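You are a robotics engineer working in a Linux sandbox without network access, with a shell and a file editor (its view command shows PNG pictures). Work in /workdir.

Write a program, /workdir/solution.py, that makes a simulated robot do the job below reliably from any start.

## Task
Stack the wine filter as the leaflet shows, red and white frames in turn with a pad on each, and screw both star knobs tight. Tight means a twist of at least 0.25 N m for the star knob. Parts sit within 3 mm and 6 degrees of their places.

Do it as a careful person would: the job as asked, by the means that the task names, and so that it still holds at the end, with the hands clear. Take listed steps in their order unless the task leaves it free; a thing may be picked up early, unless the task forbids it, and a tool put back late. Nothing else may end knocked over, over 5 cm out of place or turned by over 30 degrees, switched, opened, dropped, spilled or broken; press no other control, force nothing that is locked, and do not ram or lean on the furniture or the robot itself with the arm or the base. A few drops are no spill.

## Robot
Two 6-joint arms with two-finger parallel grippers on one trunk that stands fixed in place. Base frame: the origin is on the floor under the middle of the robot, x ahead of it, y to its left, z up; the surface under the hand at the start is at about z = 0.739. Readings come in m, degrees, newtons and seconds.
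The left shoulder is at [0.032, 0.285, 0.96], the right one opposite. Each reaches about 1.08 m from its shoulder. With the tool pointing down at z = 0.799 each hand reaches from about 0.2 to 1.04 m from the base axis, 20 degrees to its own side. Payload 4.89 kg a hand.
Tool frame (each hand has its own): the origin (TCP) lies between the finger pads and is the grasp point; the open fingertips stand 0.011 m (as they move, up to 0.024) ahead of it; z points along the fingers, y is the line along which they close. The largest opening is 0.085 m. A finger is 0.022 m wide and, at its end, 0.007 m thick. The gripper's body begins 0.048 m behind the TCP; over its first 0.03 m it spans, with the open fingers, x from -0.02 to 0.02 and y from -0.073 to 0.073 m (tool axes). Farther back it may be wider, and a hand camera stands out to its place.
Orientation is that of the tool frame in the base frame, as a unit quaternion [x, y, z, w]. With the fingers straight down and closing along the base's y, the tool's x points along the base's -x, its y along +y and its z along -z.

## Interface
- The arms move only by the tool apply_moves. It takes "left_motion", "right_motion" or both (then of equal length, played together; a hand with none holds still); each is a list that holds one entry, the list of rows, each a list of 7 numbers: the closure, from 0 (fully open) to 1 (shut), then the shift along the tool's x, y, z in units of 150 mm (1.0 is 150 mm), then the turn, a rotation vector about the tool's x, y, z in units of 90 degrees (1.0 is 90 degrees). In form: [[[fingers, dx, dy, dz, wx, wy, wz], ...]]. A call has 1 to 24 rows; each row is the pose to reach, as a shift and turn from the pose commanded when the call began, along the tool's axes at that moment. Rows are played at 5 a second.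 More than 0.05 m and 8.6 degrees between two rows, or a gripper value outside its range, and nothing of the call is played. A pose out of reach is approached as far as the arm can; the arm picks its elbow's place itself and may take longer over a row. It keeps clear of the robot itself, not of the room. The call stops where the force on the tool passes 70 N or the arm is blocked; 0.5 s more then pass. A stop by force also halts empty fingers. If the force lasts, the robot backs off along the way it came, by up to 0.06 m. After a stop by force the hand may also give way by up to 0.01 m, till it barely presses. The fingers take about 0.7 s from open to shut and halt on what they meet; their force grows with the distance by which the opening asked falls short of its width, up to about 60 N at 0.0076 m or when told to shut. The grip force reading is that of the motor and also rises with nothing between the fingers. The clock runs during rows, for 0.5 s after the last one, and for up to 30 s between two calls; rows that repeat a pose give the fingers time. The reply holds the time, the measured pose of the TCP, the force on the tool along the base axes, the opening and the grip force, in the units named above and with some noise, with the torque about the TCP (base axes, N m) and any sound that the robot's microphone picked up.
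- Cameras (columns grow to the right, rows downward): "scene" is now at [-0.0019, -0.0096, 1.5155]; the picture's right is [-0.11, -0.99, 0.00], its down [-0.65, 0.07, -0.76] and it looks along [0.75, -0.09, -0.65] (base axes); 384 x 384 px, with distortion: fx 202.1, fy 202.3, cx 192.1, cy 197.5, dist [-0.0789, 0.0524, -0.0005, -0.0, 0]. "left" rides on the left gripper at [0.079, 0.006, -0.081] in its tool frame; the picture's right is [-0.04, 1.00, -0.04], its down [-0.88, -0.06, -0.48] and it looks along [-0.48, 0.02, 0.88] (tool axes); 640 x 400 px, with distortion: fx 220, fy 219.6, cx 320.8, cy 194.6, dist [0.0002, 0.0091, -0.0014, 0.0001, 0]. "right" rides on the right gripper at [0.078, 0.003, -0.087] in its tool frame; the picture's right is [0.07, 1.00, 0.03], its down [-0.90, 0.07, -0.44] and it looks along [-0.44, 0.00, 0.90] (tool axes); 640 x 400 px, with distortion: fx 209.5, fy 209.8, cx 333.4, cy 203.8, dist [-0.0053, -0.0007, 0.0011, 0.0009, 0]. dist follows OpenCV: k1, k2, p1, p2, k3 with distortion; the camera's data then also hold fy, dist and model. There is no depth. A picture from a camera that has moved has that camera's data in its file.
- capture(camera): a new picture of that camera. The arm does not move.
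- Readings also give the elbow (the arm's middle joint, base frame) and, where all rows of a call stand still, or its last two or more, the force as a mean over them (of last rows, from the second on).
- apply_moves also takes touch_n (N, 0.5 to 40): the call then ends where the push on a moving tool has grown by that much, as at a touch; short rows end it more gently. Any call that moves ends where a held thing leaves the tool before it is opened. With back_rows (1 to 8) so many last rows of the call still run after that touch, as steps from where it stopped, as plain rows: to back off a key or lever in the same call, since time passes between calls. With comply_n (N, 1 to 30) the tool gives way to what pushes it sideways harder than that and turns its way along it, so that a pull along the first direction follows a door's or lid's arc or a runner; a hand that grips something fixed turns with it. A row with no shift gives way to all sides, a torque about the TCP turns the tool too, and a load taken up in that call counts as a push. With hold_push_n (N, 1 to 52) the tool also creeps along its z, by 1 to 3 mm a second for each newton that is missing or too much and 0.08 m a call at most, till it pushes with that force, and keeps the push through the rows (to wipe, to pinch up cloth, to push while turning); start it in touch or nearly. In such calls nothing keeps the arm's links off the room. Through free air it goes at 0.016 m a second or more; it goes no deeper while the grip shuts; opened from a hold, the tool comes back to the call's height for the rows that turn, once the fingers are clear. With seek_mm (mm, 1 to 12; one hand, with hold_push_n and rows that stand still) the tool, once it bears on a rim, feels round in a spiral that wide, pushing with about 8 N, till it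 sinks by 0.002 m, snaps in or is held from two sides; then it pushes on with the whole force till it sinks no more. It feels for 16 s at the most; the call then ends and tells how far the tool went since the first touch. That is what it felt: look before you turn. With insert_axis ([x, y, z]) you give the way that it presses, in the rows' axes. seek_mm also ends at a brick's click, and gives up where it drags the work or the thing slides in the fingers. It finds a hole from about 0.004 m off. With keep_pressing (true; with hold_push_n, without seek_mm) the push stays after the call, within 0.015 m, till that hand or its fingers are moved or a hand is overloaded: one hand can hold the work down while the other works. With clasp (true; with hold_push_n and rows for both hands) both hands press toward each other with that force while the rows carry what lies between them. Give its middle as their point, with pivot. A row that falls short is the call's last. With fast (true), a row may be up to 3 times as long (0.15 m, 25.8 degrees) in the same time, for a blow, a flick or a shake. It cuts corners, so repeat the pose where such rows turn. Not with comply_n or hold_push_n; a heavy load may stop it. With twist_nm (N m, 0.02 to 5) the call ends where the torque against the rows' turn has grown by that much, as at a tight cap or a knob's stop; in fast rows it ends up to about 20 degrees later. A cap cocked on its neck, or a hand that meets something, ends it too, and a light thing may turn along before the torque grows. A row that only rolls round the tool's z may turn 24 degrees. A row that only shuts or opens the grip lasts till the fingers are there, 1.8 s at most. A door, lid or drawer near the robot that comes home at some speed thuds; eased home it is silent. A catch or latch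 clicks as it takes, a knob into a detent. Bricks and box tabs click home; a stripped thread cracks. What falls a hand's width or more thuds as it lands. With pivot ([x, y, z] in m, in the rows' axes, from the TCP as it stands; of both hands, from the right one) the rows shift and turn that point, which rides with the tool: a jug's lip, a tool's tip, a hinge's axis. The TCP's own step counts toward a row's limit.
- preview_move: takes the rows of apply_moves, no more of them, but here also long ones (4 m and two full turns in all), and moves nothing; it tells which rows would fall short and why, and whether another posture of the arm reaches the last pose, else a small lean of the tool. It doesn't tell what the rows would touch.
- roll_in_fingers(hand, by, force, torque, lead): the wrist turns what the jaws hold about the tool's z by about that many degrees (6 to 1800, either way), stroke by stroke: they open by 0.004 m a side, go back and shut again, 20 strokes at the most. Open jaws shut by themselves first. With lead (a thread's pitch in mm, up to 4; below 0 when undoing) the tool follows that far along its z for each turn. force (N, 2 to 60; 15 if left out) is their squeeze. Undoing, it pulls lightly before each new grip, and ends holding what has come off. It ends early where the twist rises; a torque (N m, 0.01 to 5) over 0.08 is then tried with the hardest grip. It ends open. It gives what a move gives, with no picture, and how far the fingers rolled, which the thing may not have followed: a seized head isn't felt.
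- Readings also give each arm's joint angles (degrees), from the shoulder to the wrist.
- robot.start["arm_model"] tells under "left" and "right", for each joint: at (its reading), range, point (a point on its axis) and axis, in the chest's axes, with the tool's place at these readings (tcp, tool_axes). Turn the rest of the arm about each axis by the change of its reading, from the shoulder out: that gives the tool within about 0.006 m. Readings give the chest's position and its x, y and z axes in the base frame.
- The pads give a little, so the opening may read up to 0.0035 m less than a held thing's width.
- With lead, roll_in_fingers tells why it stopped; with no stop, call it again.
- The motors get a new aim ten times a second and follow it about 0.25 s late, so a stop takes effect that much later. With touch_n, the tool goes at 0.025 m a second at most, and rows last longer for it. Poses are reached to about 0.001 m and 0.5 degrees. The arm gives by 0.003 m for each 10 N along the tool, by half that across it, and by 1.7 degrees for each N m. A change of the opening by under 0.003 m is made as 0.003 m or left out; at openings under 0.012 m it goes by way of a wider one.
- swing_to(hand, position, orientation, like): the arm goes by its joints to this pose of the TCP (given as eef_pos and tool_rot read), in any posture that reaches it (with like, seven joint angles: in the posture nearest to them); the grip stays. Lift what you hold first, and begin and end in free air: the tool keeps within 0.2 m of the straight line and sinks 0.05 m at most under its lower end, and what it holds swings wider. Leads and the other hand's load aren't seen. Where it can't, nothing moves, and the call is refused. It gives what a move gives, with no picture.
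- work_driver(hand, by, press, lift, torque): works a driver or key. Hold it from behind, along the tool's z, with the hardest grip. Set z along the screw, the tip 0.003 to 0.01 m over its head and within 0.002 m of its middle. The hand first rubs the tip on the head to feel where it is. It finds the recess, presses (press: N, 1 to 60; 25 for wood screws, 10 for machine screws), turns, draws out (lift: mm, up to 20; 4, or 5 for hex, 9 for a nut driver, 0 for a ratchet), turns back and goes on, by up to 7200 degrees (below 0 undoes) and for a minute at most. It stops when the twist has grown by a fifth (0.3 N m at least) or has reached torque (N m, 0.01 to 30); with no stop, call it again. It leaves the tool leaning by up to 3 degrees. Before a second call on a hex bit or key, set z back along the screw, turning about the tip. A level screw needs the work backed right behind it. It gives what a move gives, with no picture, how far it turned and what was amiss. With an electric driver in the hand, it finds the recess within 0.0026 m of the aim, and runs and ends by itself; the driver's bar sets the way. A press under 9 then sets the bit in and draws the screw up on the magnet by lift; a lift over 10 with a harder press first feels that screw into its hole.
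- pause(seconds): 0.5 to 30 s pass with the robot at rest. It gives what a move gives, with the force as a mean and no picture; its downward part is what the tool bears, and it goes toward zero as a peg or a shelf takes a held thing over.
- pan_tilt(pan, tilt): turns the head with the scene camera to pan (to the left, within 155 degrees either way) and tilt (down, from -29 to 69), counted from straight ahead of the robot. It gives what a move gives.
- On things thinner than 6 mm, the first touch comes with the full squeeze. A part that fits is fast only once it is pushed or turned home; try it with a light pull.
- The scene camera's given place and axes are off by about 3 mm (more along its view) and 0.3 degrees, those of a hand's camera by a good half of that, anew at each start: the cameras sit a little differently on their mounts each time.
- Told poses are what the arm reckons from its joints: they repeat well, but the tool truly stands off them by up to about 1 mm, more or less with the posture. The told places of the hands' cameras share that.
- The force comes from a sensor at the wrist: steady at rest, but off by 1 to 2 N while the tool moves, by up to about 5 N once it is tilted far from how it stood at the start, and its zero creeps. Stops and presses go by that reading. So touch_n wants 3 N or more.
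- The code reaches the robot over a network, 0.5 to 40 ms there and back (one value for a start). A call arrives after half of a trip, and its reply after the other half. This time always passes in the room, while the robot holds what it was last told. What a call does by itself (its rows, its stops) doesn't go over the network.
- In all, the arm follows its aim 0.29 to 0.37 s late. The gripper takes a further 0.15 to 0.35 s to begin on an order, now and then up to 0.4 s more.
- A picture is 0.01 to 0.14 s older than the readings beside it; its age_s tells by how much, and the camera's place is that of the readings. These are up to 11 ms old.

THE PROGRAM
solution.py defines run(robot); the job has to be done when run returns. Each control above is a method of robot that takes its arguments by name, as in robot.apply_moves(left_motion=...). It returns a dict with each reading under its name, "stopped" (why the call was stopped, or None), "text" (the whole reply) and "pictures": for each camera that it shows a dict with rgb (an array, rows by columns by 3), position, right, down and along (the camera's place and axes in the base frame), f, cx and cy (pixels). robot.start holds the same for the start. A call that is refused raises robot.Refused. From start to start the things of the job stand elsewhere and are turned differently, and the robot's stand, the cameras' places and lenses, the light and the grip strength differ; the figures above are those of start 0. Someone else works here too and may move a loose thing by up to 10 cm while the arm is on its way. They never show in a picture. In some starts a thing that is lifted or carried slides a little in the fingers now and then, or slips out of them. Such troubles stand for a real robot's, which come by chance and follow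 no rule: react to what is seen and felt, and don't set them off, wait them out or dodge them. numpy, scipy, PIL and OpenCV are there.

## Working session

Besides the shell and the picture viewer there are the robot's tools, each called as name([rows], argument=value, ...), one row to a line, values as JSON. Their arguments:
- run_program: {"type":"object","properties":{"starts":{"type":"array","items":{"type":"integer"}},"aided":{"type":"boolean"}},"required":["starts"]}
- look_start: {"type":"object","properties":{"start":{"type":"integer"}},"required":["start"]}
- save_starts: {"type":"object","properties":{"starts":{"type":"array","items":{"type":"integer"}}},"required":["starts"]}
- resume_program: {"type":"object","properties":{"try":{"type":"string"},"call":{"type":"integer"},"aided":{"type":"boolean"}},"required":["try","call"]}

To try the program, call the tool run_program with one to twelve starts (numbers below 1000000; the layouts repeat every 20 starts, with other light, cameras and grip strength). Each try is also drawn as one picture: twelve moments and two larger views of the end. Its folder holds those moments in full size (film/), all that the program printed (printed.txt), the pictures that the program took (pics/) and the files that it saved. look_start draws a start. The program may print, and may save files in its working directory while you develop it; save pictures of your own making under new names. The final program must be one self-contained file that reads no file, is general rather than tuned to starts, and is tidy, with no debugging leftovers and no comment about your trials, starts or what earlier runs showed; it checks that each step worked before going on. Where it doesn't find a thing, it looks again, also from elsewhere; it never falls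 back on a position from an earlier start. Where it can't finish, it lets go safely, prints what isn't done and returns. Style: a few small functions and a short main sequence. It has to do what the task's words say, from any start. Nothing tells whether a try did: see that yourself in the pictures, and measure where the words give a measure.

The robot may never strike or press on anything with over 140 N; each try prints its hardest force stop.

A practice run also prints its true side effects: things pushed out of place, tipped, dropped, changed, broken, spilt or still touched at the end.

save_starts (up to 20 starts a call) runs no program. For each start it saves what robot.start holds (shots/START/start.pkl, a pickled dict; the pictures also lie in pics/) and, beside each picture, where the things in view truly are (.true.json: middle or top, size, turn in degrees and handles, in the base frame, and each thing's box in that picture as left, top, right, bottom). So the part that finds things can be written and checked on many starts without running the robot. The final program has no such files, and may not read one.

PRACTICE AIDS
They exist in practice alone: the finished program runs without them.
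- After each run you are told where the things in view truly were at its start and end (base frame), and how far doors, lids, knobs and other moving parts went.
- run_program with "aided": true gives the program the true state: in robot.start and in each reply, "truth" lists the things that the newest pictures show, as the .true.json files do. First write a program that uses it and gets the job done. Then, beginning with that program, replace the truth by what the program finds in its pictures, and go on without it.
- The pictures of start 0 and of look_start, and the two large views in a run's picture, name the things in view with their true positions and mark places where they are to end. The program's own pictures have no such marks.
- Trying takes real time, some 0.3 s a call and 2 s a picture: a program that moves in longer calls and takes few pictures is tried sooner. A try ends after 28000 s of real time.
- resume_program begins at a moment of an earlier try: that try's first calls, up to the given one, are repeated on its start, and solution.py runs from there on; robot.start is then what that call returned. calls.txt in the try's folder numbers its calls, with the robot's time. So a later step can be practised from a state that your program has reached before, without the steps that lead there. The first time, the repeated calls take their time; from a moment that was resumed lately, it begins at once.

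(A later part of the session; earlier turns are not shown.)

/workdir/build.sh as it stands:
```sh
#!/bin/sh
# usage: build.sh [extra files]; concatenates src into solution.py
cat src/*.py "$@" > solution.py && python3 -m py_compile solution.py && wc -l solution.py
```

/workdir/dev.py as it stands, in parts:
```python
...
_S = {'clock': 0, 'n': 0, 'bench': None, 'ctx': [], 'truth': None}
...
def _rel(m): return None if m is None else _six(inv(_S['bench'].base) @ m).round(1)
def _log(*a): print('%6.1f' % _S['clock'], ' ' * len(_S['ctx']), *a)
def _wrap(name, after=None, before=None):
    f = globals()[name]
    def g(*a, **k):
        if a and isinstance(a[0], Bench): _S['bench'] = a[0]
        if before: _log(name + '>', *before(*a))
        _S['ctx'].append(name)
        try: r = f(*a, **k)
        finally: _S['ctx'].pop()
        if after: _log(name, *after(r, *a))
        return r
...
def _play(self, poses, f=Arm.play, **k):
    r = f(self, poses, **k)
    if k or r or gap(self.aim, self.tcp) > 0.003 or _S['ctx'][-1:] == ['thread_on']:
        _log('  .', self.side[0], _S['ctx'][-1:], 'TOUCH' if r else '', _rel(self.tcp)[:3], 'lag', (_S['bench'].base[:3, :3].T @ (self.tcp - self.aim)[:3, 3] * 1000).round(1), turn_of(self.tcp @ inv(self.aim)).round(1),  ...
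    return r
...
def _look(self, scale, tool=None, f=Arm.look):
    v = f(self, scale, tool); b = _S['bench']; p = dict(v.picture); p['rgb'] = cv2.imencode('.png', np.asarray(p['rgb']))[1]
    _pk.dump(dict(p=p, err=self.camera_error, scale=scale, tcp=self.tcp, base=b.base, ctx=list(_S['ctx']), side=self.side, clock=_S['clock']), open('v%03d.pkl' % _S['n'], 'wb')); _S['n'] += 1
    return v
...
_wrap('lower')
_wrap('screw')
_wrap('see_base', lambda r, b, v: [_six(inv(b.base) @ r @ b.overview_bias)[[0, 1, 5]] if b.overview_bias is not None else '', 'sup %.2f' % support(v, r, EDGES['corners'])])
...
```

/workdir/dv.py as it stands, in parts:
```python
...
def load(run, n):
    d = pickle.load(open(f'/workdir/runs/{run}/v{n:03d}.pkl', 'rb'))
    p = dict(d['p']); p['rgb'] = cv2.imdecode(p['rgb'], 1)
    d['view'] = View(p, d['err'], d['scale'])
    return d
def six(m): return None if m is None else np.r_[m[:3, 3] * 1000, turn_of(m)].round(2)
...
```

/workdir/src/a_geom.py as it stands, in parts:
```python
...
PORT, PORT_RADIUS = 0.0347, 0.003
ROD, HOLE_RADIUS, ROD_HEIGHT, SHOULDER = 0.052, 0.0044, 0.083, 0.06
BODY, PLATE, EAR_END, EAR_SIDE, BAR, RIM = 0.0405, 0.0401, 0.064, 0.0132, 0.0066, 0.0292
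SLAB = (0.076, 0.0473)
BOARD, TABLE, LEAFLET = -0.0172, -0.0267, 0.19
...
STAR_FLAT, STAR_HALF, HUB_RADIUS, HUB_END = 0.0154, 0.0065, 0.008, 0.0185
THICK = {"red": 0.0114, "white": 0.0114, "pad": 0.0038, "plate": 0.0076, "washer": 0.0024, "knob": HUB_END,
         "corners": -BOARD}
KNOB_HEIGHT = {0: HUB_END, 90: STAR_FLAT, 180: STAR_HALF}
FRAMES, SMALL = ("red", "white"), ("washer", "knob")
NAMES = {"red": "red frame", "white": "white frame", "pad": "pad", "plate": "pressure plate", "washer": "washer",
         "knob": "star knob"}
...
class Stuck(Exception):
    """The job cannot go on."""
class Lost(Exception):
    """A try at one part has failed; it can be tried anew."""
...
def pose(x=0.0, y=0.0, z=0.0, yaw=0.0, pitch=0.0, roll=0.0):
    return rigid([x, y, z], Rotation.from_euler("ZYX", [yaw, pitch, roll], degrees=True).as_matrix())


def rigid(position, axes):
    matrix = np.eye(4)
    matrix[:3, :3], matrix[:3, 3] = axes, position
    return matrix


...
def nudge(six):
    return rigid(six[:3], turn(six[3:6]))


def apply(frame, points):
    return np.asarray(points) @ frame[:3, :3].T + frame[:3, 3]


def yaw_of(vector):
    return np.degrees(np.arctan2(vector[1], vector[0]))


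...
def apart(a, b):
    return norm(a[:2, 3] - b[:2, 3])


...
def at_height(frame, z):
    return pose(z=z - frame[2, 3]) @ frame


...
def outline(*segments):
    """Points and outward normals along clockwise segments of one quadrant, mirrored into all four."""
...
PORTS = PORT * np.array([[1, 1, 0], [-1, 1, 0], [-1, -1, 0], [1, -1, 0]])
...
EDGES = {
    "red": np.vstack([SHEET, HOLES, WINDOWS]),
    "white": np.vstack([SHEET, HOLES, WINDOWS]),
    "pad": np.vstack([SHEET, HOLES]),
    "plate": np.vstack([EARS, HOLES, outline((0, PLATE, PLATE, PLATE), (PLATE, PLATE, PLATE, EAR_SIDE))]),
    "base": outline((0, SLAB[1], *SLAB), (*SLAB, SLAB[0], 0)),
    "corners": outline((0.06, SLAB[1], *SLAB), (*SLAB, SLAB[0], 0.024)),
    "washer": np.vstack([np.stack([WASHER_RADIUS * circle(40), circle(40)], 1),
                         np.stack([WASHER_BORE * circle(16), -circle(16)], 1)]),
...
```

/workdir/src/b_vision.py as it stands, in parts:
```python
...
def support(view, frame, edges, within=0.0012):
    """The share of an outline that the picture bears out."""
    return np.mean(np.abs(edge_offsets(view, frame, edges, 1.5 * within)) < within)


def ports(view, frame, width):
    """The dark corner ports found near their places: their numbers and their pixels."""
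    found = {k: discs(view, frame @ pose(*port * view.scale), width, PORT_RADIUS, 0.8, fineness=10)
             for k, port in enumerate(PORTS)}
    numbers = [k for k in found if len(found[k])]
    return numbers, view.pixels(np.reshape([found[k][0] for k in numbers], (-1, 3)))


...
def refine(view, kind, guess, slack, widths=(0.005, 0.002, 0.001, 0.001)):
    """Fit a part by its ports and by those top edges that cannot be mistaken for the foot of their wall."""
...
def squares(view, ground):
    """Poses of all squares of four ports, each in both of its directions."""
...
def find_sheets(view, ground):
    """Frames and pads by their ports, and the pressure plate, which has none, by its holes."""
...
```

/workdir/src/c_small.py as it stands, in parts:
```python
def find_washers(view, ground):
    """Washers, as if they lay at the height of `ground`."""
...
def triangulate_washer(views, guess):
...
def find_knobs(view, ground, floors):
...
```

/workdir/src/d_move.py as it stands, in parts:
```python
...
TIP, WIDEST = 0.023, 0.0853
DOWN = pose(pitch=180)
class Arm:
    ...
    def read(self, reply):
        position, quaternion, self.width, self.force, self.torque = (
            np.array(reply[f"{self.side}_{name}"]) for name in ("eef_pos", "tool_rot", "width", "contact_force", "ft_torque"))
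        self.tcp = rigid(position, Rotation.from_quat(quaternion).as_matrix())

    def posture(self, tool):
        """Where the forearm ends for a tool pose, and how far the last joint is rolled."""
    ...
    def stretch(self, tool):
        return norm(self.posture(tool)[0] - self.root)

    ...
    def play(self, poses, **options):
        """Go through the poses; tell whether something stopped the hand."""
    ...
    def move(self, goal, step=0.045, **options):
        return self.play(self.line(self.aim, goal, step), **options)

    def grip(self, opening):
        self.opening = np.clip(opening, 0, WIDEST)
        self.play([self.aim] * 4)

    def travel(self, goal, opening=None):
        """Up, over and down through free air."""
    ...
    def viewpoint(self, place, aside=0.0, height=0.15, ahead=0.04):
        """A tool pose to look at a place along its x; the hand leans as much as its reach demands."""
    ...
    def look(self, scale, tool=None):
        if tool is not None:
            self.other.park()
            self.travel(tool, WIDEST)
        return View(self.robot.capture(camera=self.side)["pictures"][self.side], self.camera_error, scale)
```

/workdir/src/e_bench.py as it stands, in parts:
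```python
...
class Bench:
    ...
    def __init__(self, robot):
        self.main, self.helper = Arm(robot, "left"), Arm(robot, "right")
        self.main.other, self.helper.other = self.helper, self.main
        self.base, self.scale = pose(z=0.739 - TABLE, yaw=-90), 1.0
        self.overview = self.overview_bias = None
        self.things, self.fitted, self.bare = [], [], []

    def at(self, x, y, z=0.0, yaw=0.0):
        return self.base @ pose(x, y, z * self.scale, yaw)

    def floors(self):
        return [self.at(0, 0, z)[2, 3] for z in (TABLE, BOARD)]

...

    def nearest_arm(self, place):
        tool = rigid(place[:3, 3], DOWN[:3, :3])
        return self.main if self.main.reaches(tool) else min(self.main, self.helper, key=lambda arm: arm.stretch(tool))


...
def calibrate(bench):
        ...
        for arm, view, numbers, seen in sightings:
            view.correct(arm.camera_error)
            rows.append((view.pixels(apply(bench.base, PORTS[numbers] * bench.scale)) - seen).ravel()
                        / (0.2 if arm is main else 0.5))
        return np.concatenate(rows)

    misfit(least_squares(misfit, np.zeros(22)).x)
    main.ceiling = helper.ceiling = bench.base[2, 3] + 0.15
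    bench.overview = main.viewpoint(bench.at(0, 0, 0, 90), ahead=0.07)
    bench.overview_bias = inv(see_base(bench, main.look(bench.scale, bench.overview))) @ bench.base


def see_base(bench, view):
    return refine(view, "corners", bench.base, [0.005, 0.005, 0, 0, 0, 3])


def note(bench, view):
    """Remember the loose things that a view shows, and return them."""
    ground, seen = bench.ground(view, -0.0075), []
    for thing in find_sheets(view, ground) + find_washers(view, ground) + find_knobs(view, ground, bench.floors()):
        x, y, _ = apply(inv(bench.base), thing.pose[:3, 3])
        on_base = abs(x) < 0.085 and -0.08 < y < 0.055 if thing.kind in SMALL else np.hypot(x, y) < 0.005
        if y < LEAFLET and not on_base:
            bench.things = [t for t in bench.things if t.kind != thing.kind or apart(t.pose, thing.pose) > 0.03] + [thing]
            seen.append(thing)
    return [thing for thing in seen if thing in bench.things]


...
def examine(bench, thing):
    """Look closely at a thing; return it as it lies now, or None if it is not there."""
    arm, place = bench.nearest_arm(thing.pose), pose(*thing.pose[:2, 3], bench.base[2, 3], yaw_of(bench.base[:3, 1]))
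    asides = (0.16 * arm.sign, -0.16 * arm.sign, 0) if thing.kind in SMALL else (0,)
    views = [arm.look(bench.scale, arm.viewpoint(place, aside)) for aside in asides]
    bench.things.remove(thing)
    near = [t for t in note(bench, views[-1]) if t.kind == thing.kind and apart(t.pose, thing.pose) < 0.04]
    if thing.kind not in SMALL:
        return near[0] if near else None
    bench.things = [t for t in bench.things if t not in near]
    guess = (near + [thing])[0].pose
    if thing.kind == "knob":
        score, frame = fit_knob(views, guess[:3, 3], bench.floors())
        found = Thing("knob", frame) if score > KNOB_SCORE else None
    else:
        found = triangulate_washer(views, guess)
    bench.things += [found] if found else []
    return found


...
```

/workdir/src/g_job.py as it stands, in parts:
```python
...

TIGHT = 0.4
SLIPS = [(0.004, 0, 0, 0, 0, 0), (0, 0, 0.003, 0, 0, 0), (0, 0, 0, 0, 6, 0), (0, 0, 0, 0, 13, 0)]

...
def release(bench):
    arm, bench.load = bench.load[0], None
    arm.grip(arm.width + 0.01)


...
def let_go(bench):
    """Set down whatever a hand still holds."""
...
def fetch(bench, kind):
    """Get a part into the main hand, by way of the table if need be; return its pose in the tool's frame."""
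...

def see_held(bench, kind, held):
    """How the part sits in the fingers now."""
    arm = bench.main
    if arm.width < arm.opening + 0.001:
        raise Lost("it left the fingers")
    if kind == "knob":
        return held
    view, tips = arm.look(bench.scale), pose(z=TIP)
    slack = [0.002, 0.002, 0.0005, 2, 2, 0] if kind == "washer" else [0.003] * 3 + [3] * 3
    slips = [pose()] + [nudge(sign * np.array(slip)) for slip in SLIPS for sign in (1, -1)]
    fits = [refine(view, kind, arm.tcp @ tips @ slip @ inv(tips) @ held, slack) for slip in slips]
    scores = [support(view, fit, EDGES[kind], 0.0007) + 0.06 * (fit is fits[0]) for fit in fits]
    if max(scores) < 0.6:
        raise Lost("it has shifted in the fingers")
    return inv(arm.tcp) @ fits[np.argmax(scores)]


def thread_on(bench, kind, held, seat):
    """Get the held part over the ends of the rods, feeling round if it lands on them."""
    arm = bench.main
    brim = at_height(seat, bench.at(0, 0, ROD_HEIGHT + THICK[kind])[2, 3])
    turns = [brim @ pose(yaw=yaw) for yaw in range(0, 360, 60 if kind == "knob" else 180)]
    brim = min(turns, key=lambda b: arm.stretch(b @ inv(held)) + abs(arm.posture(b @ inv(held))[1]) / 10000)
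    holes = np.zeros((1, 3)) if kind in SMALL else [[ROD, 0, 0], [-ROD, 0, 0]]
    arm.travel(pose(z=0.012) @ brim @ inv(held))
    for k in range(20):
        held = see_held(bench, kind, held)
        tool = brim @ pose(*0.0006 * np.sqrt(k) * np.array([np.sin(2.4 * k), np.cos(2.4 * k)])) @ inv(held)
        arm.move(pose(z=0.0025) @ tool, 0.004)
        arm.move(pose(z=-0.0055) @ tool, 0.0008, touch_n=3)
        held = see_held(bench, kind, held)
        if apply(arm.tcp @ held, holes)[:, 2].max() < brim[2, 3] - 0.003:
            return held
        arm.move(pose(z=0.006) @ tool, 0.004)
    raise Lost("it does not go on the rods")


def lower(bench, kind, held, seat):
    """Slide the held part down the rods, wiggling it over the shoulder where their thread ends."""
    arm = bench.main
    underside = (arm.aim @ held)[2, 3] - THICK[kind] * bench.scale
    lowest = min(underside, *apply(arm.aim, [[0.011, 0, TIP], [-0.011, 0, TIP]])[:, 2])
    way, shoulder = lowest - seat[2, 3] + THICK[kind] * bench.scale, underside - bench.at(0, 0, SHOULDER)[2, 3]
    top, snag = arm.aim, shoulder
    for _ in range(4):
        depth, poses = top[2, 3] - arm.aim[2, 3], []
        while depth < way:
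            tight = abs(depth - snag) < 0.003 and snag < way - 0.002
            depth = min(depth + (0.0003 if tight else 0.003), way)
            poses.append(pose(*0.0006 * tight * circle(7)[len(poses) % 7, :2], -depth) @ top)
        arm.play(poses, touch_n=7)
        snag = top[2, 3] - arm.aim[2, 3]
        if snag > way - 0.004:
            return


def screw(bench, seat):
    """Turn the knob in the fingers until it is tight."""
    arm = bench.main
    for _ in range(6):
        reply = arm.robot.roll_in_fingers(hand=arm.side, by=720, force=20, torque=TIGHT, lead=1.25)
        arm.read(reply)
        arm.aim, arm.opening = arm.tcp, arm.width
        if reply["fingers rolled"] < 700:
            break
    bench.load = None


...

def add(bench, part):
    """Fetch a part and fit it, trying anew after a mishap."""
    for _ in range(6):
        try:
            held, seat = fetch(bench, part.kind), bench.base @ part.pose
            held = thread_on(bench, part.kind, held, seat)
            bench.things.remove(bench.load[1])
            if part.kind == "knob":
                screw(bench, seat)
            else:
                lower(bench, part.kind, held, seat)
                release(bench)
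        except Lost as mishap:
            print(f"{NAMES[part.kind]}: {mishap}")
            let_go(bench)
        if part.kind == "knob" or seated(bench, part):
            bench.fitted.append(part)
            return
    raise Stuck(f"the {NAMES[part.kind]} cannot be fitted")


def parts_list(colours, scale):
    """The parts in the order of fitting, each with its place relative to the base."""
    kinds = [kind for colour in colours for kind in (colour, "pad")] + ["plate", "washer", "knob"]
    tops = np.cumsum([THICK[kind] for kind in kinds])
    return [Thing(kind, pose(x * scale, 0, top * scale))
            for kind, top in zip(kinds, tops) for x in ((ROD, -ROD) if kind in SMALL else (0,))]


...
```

```bash
cd /workdir; python3 - <<'EOF'
import re
def sub(path, old, new):
    s = open(path).read()
    assert s.count(old) == 1, (path, old, s.count(old))
    open(path, 'w').write(s.replace(old, new))
sub('src/a_geom.py', '''"knob": HUB_END,
         "corners": -BOARD}''', '''"knob": HUB_END}''')
sub('src/a_geom.py', '''    "corners": outline((0.06, SLAB[1], *SLAB), (*SLAB, SLAB[0], 0.024)),
''', '')
sub('src/a_geom.py', '0.052, 0.0044, 0.083, 0.06', '0.052, 0.0044, 0.0835, 0.06')
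sub('src/e_bench.py', '''        self.overview = self.overview_bias = None
        self.things, self.fitted, self.bare = [], [], []''', '''        self.things, self.fitted, self.bare, self.load = [], [], [], None''')
sub('src/e_bench.py', '''    bench.overview = main.viewpoint(bench.at(0, 0, 0, 90), ahead=0.07)
    bench.overview_bias = inv(see_base(bench, main.look(bench.scale, bench.overview))) @ bench.base


def see_base(bench, view):
    return refine(view, "corners", bench.base, [0.005, 0.005, 0, 0, 0, 3])
''', '')
sub('src/e_bench.py', '''    for thing in find_sheets(view, ground) + find_washers(view, ground) + find_knobs(view, ground, bench.floors()):
        x, y, _ = apply(inv(bench.base), thing.pose[:3, 3])
        on_base = abs(x) < 0.085 and -0.08 < y < 0.055 if thing.kind in SMALL else np.hypot(x, y) < 0.005
        if y < LEAFLET and not on_base:
''', '''    found = find_sheets(view, ground) + find_washers(view, ground) + find_knobs(view, ground, bench.floors())
    for thing in found + [t for top in bench.fitted[-1:] for t in find_washers(view, bench.base @ top.pose)]:
        if bench.is_loose(thing):
''')
sub('src/e_bench.py', '''    def nearest_arm(self''', '''    def is_loose(self, thing):
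        """Whether a thing lies on the bench, and is neither on the rods nor a part of the base or the leaflet."""
        x, y, z = apply(inv(self.base), thing.pose[:3, 3]) / self.scale
        on_rods = np.hypot(abs(x) - ROD * (thing.kind in SMALL), y) < 0.005
        in_base = thing.kind in SMALL and abs(x) < 0.085 and -0.08 < y < 0.055 and z < 0.02
        return abs(x) < 0.58 and y < LEAFLET + 0.12 * (abs(x) > 0.28) and not on_rods and not in_base

    def nearest_arm(self''')
sub('src/e_bench.py', '''        found = triangulate_washer(views, guess)
''', '''        found = triangulate_washer(views, guess)
        found = found and triangulate_washer(views, found.pose)
''')
s = open('src/g_job.py').read()
a, b = s.index('def see_held'), s.index('def lower')
s = s[:a] + '''def see_held(bench, kind, held):
    """How the part sits in the fingers now."""
    arm = bench.main
    if arm.width < arm.opening + 0.001:
        raise Lost("it left the fingers")
    view, tips = arm.look(bench.scale), pose(z=TIP)
    if kind == "knob":
        return held
    slack = [0.002, 0.002, 0, 0, 0, 0] if kind == "washer" else [0.003] * 3 + [3] * 3
    slips = [pose()] + [nudge(sign * np.array(slip)) for slip in SLIPS for sign in (1, -1)]
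    fits = [refine(view, kind, arm.tcp @ tips @ slip @ inv(tips) @ held, slack) for slip in slips]
    scores = [support(view, fit, EDGES[kind], 0.0007) + 0.06 * (fit is fits[0]) for fit in fits]
    if max(scores) < 0.6:
        raise Lost("it has shifted in the fingers")
    return inv(arm.tcp) @ fits[np.argmax(scores)]


def thread_on(bench, kind, held, seat):
    """Get the held part over the ends of the rods, feeling round in widening spirals if it lands on them."""
    arm = bench.main
    brim = at_height(seat, bench.at(0, 0, ROD_HEIGHT + THICK[kind])[2, 3])
    turns = [brim @ pose(yaw=yaw) for yaw in range(0, 360, 60 if kind == "knob" else 180)]
    brim = min(turns, key=lambda b: arm.stretch(b @ inv(held)) + abs(arm.posture(b @ inv(held))[1]) / 10000)
    holes = np.zeros((1, 3)) if kind in SMALL else [[ROD, 0, 0], [-ROD, 0, 0]]
    arm.travel(pose(z=0.012) @ brim @ inv(held))
    held = see_held(bench, kind, held)
    for k in itertools.chain(range(4), range(12), range(36)):
        tool = brim @ pose(*0.0006 * np.sqrt(k) * np.array([np.sin(2.4 * k), np.cos(2.4 * k)])) @ inv(held)
        arm.move(pose(z=0.0025) @ tool, 0.004)
        arm.move(pose(z=-0.0055) @ tool, 0.0008, touch_n=3)
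        held = see_held(bench, kind, held)
        sunk = brim[2, 3] - apply(arm.tcp @ held, holes)[:, 2].max()
        if sunk > 0.003:
            return held
        if sunk < -0.001 and kind in SMALL:
            held = held @ pose(z=sunk)
        arm.move(pose(z=0.006) @ arm.aim, 0.004)
    raise Lost("it does not go on the rods")


''' + s[b:]
a, b = s.index('def screw'), s.index('def parts_list')
s = s[:a] + '''def start_thread(bench, seat):
    """Give the knob a first twist about its rod, then let go and set the hand on the rod's axis."""
    arm, start = bench.main, bench.main.aim
    arm.play([seat @ pose(yaw=-angle) @ inv(seat) @ start for angle in range(8, 121, 8)], hold_push_n=4, twist_nm=0.2)
    arm.aim = arm.tcp
    release(bench)
    arm.move(rigid([*seat[:2, 3], arm.aim[2, 3]], start[:3, :3]))


def resistance(arm):
    """Grip the knob hard, turn it on slowly, and return the twist that it withstands."""
    start, opening = arm.aim, arm.opening
    idle = arm.torque[2]
    arm.grip(0.0)
    arm.play([start @ pose(yaw=angle) for angle in np.arange(0.5, 22.1, 0.5)], twist_nm=TIGHT)
    twist = arm.torque[2] - idle
    arm.grip(opening)
    arm.move(start)
    return twist


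def tighten(arm):
    """Screw the knob between the open fingers down until it is tight."""
    for _ in range(8):
        reply = arm.robot.roll_in_fingers(hand=arm.side, by=1200, force=20, torque=TIGHT, lead=PITCH)
        arm.read(reply)
        arm.aim, arm.opening = arm.tcp, arm.width
        if reply["fingers rolled"] < 1190 and resistance(arm) > 0.3:
            return
    raise Stuck("a star knob does not get tight")


def feel_top(bench, spot, clearance, force):
    """Press on a spot from above with shut fingers; return how far above the spot they stop."""
    arm, tool = bench.main, spot @ pose(z=TIP) @ DOWN
    arm.travel(pose(z=clearance) @ tool, 0.0)
    arm.move(pose(z=-0.005) @ tool, 0.002, touch_n=force)
    return arm.tcp[2, 3] - tool[2, 3]


def see_fitted(bench, part):
    """The pose of the part on the rods relative to its place, as seen from above; None if it is not there."""
    view = bench.main.look(bench.scale, bench.main.viewpoint(bench.at(0, 0, 0, 90), ahead=0.07))
    seat = bench.base @ part.pose
    if part.kind == "washer":
        found = [washer.pose for washer in find_washers(view, seat) if apart(washer.pose, seat) < 0.003]
    elif part.kind == "plate":
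        found = [refine(view, "plate", seat, [0.003] * 3 + [3] * 3)]
        found = [f for f in found if support(view, f, EDGES["plate"]) > 0.6 and len(ports(view, f, 0.006)[0]) < 2]
    else:
        found = [frame @ pose(yaw=90 * k) for frame, _ in squares(view, seat @ pose(z=0.015)) for k in range(4)]
    found = [inv(seat) @ frame for frame in found if apart(frame, seat) < 0.005 and frame[:3, 0] @ seat[:3, 0] > 0.99]
    return max(found, key=lambda frame: frame[2, 3], default=None)


def seated(bench, part):
    """Whether a part lies in its place. One that has caught on the rods is pushed down at its high end."""
    if part.kind == "knob":
        return abs(feel_top(bench, bench.base @ part.pose @ pose(z=STAR_HALF), 0.02, 3)) < 0.003
    for _ in range(6):
        off = see_fitted(bench, part)
        if off is None or off[2, 3] < -0.002:
            return False
        if off[2, 3] < 0.002:
            if part.kind != "washer" and norm(apply(off, PORTS) - PORTS - [0, 0, off[2, 3]], axis=1).max() > 0.0012:
                bench.base = bench.base @ pose(*off[:2, 3], 0, yaw_of(off[:3, 0]))
            return True
        feel_top(bench, bench.base @ part.pose @ pose(np.clip(off[2, 0], -0.018, 0.018)), off[2, 3] + 0.03, 10)
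    raise Stuck(f"the {NAMES[part.kind]} is caught on the rods")


def add(bench, part):
    """Fetch a part and fit it, trying anew after a mishap."""
    for _ in range(6):
        try:
            held, seat = fetch(bench, part.kind), bench.base @ part.pose
            held = thread_on(bench, part.kind, held, seat)
            bench.things.remove(bench.load[1])
            if part.kind == "knob":
                start_thread(bench, seat)
                tighten(bench.main)
            else:
                lower(bench, part.kind, held, seat)
                release(bench)
        except Lost as mishap:
            print(f"{NAMES[part.kind]}: {mishap}")
            let_go(bench)
        if seated(bench, part):
            bench.fitted.append(part)
            return
    raise Stuck(f"the {NAMES[part.kind]} cannot be fitted")


def retighten(bench, knob):
    arm, tool = bench.main, bench.base @ knob.pose @ pose(z=TIP - STAR_HALF, yaw=90) @ DOWN
    arm.travel(pose(z=0.02) @ tool, 0.048)
    arm.move(tool, 0.003, touch_n=4)
    tighten(arm)


''' + s[b:]
s = s.replace('TIGHT = 0.4\n', 'TIGHT, PITCH = 0.4, 1.25\n').replace('''            add(bench, part)
''', '''            add(bench, part)
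        for knob in parts[-2:]:
            retighten(bench, knob)
''')
open('src/g_job.py', 'w').write(s)
s = open('dev.py').read()
s = s.replace("def _log(*a): print('%6.1f' % _S['clock'], ' ' * len(_S['ctx']), *a)", "def _log(*a):\n    with open('log.txt', 'a') as f: _print('%6.1f' % _S['clock'], ' ' * len(_S['ctx']), *a, file=f)\n_print = print\ndef print(*a): _log('PRINT', *a); _print('%.0f' % _S['clock'], *a)")
s = re.sub(r"_wrap\('see_base'.*\n", "", s)
s = s.replace("_wrap('screw')", "_wrap('start_thread')\n_wrap('tighten')\n_wrap('retighten', before=lambda b, p: ['====='])\n_wrap('resistance', lambda r, a: [round(r, 3)])\n_wrap('feel_top', lambda r, *a: [round(r * 1000, 1)])")
s = s.replace("'w', self.width)", "'w', self.width, *(['T', self.torque, 'yaw %.1f' % yaw_of(self.tcp[:3, 0])] if 'twist_nm' in k else []))")
s = s.replace("ctx=list(_S['ctx']),", "ctx=list(_S['ctx']), truth=_S['truth'], held=_S.get('held'),")
s = s.replace("        if before:", "        if name == 'see_held': _S['held'] = a[1:]\n        if before:")
s += '''_run = run
class _Spy:
    def __init__(self, robot): self.r = robot
    def __getattr__(self, name): return getattr(self.r, name)
    def capture(self, **k):
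        reply = self.r.capture(**k); _S['truth'] = reply.get('truth'); return reply
def run(robot):
    try: _run(_Spy(robot))
    except Exception:
        import traceback; _log('CRASH', traceback.format_exc()); raise
    _log('END cpu %.0f' % _tm.process_time())
'''
open('dev.py', 'w').write(s)
EOF
./build.sh dev.py; cat > t16.py <<'EOF'
from dv import *
for n in (126,136):
    d=load('011_start2',n); v=d['view']
    print([six(inv(d['base'])@t.pose)[:3] for t in find_washers(v,d['base']@pose(z=0.0684))])
EOF
python3 t16.py
```

```text
1122 solution.py
[array([40.38, -3.23, 68.4 ])]
[array([40.12, -3.31, 68.4 ]), array([54.13, -2.79, 68.4 ])]
```

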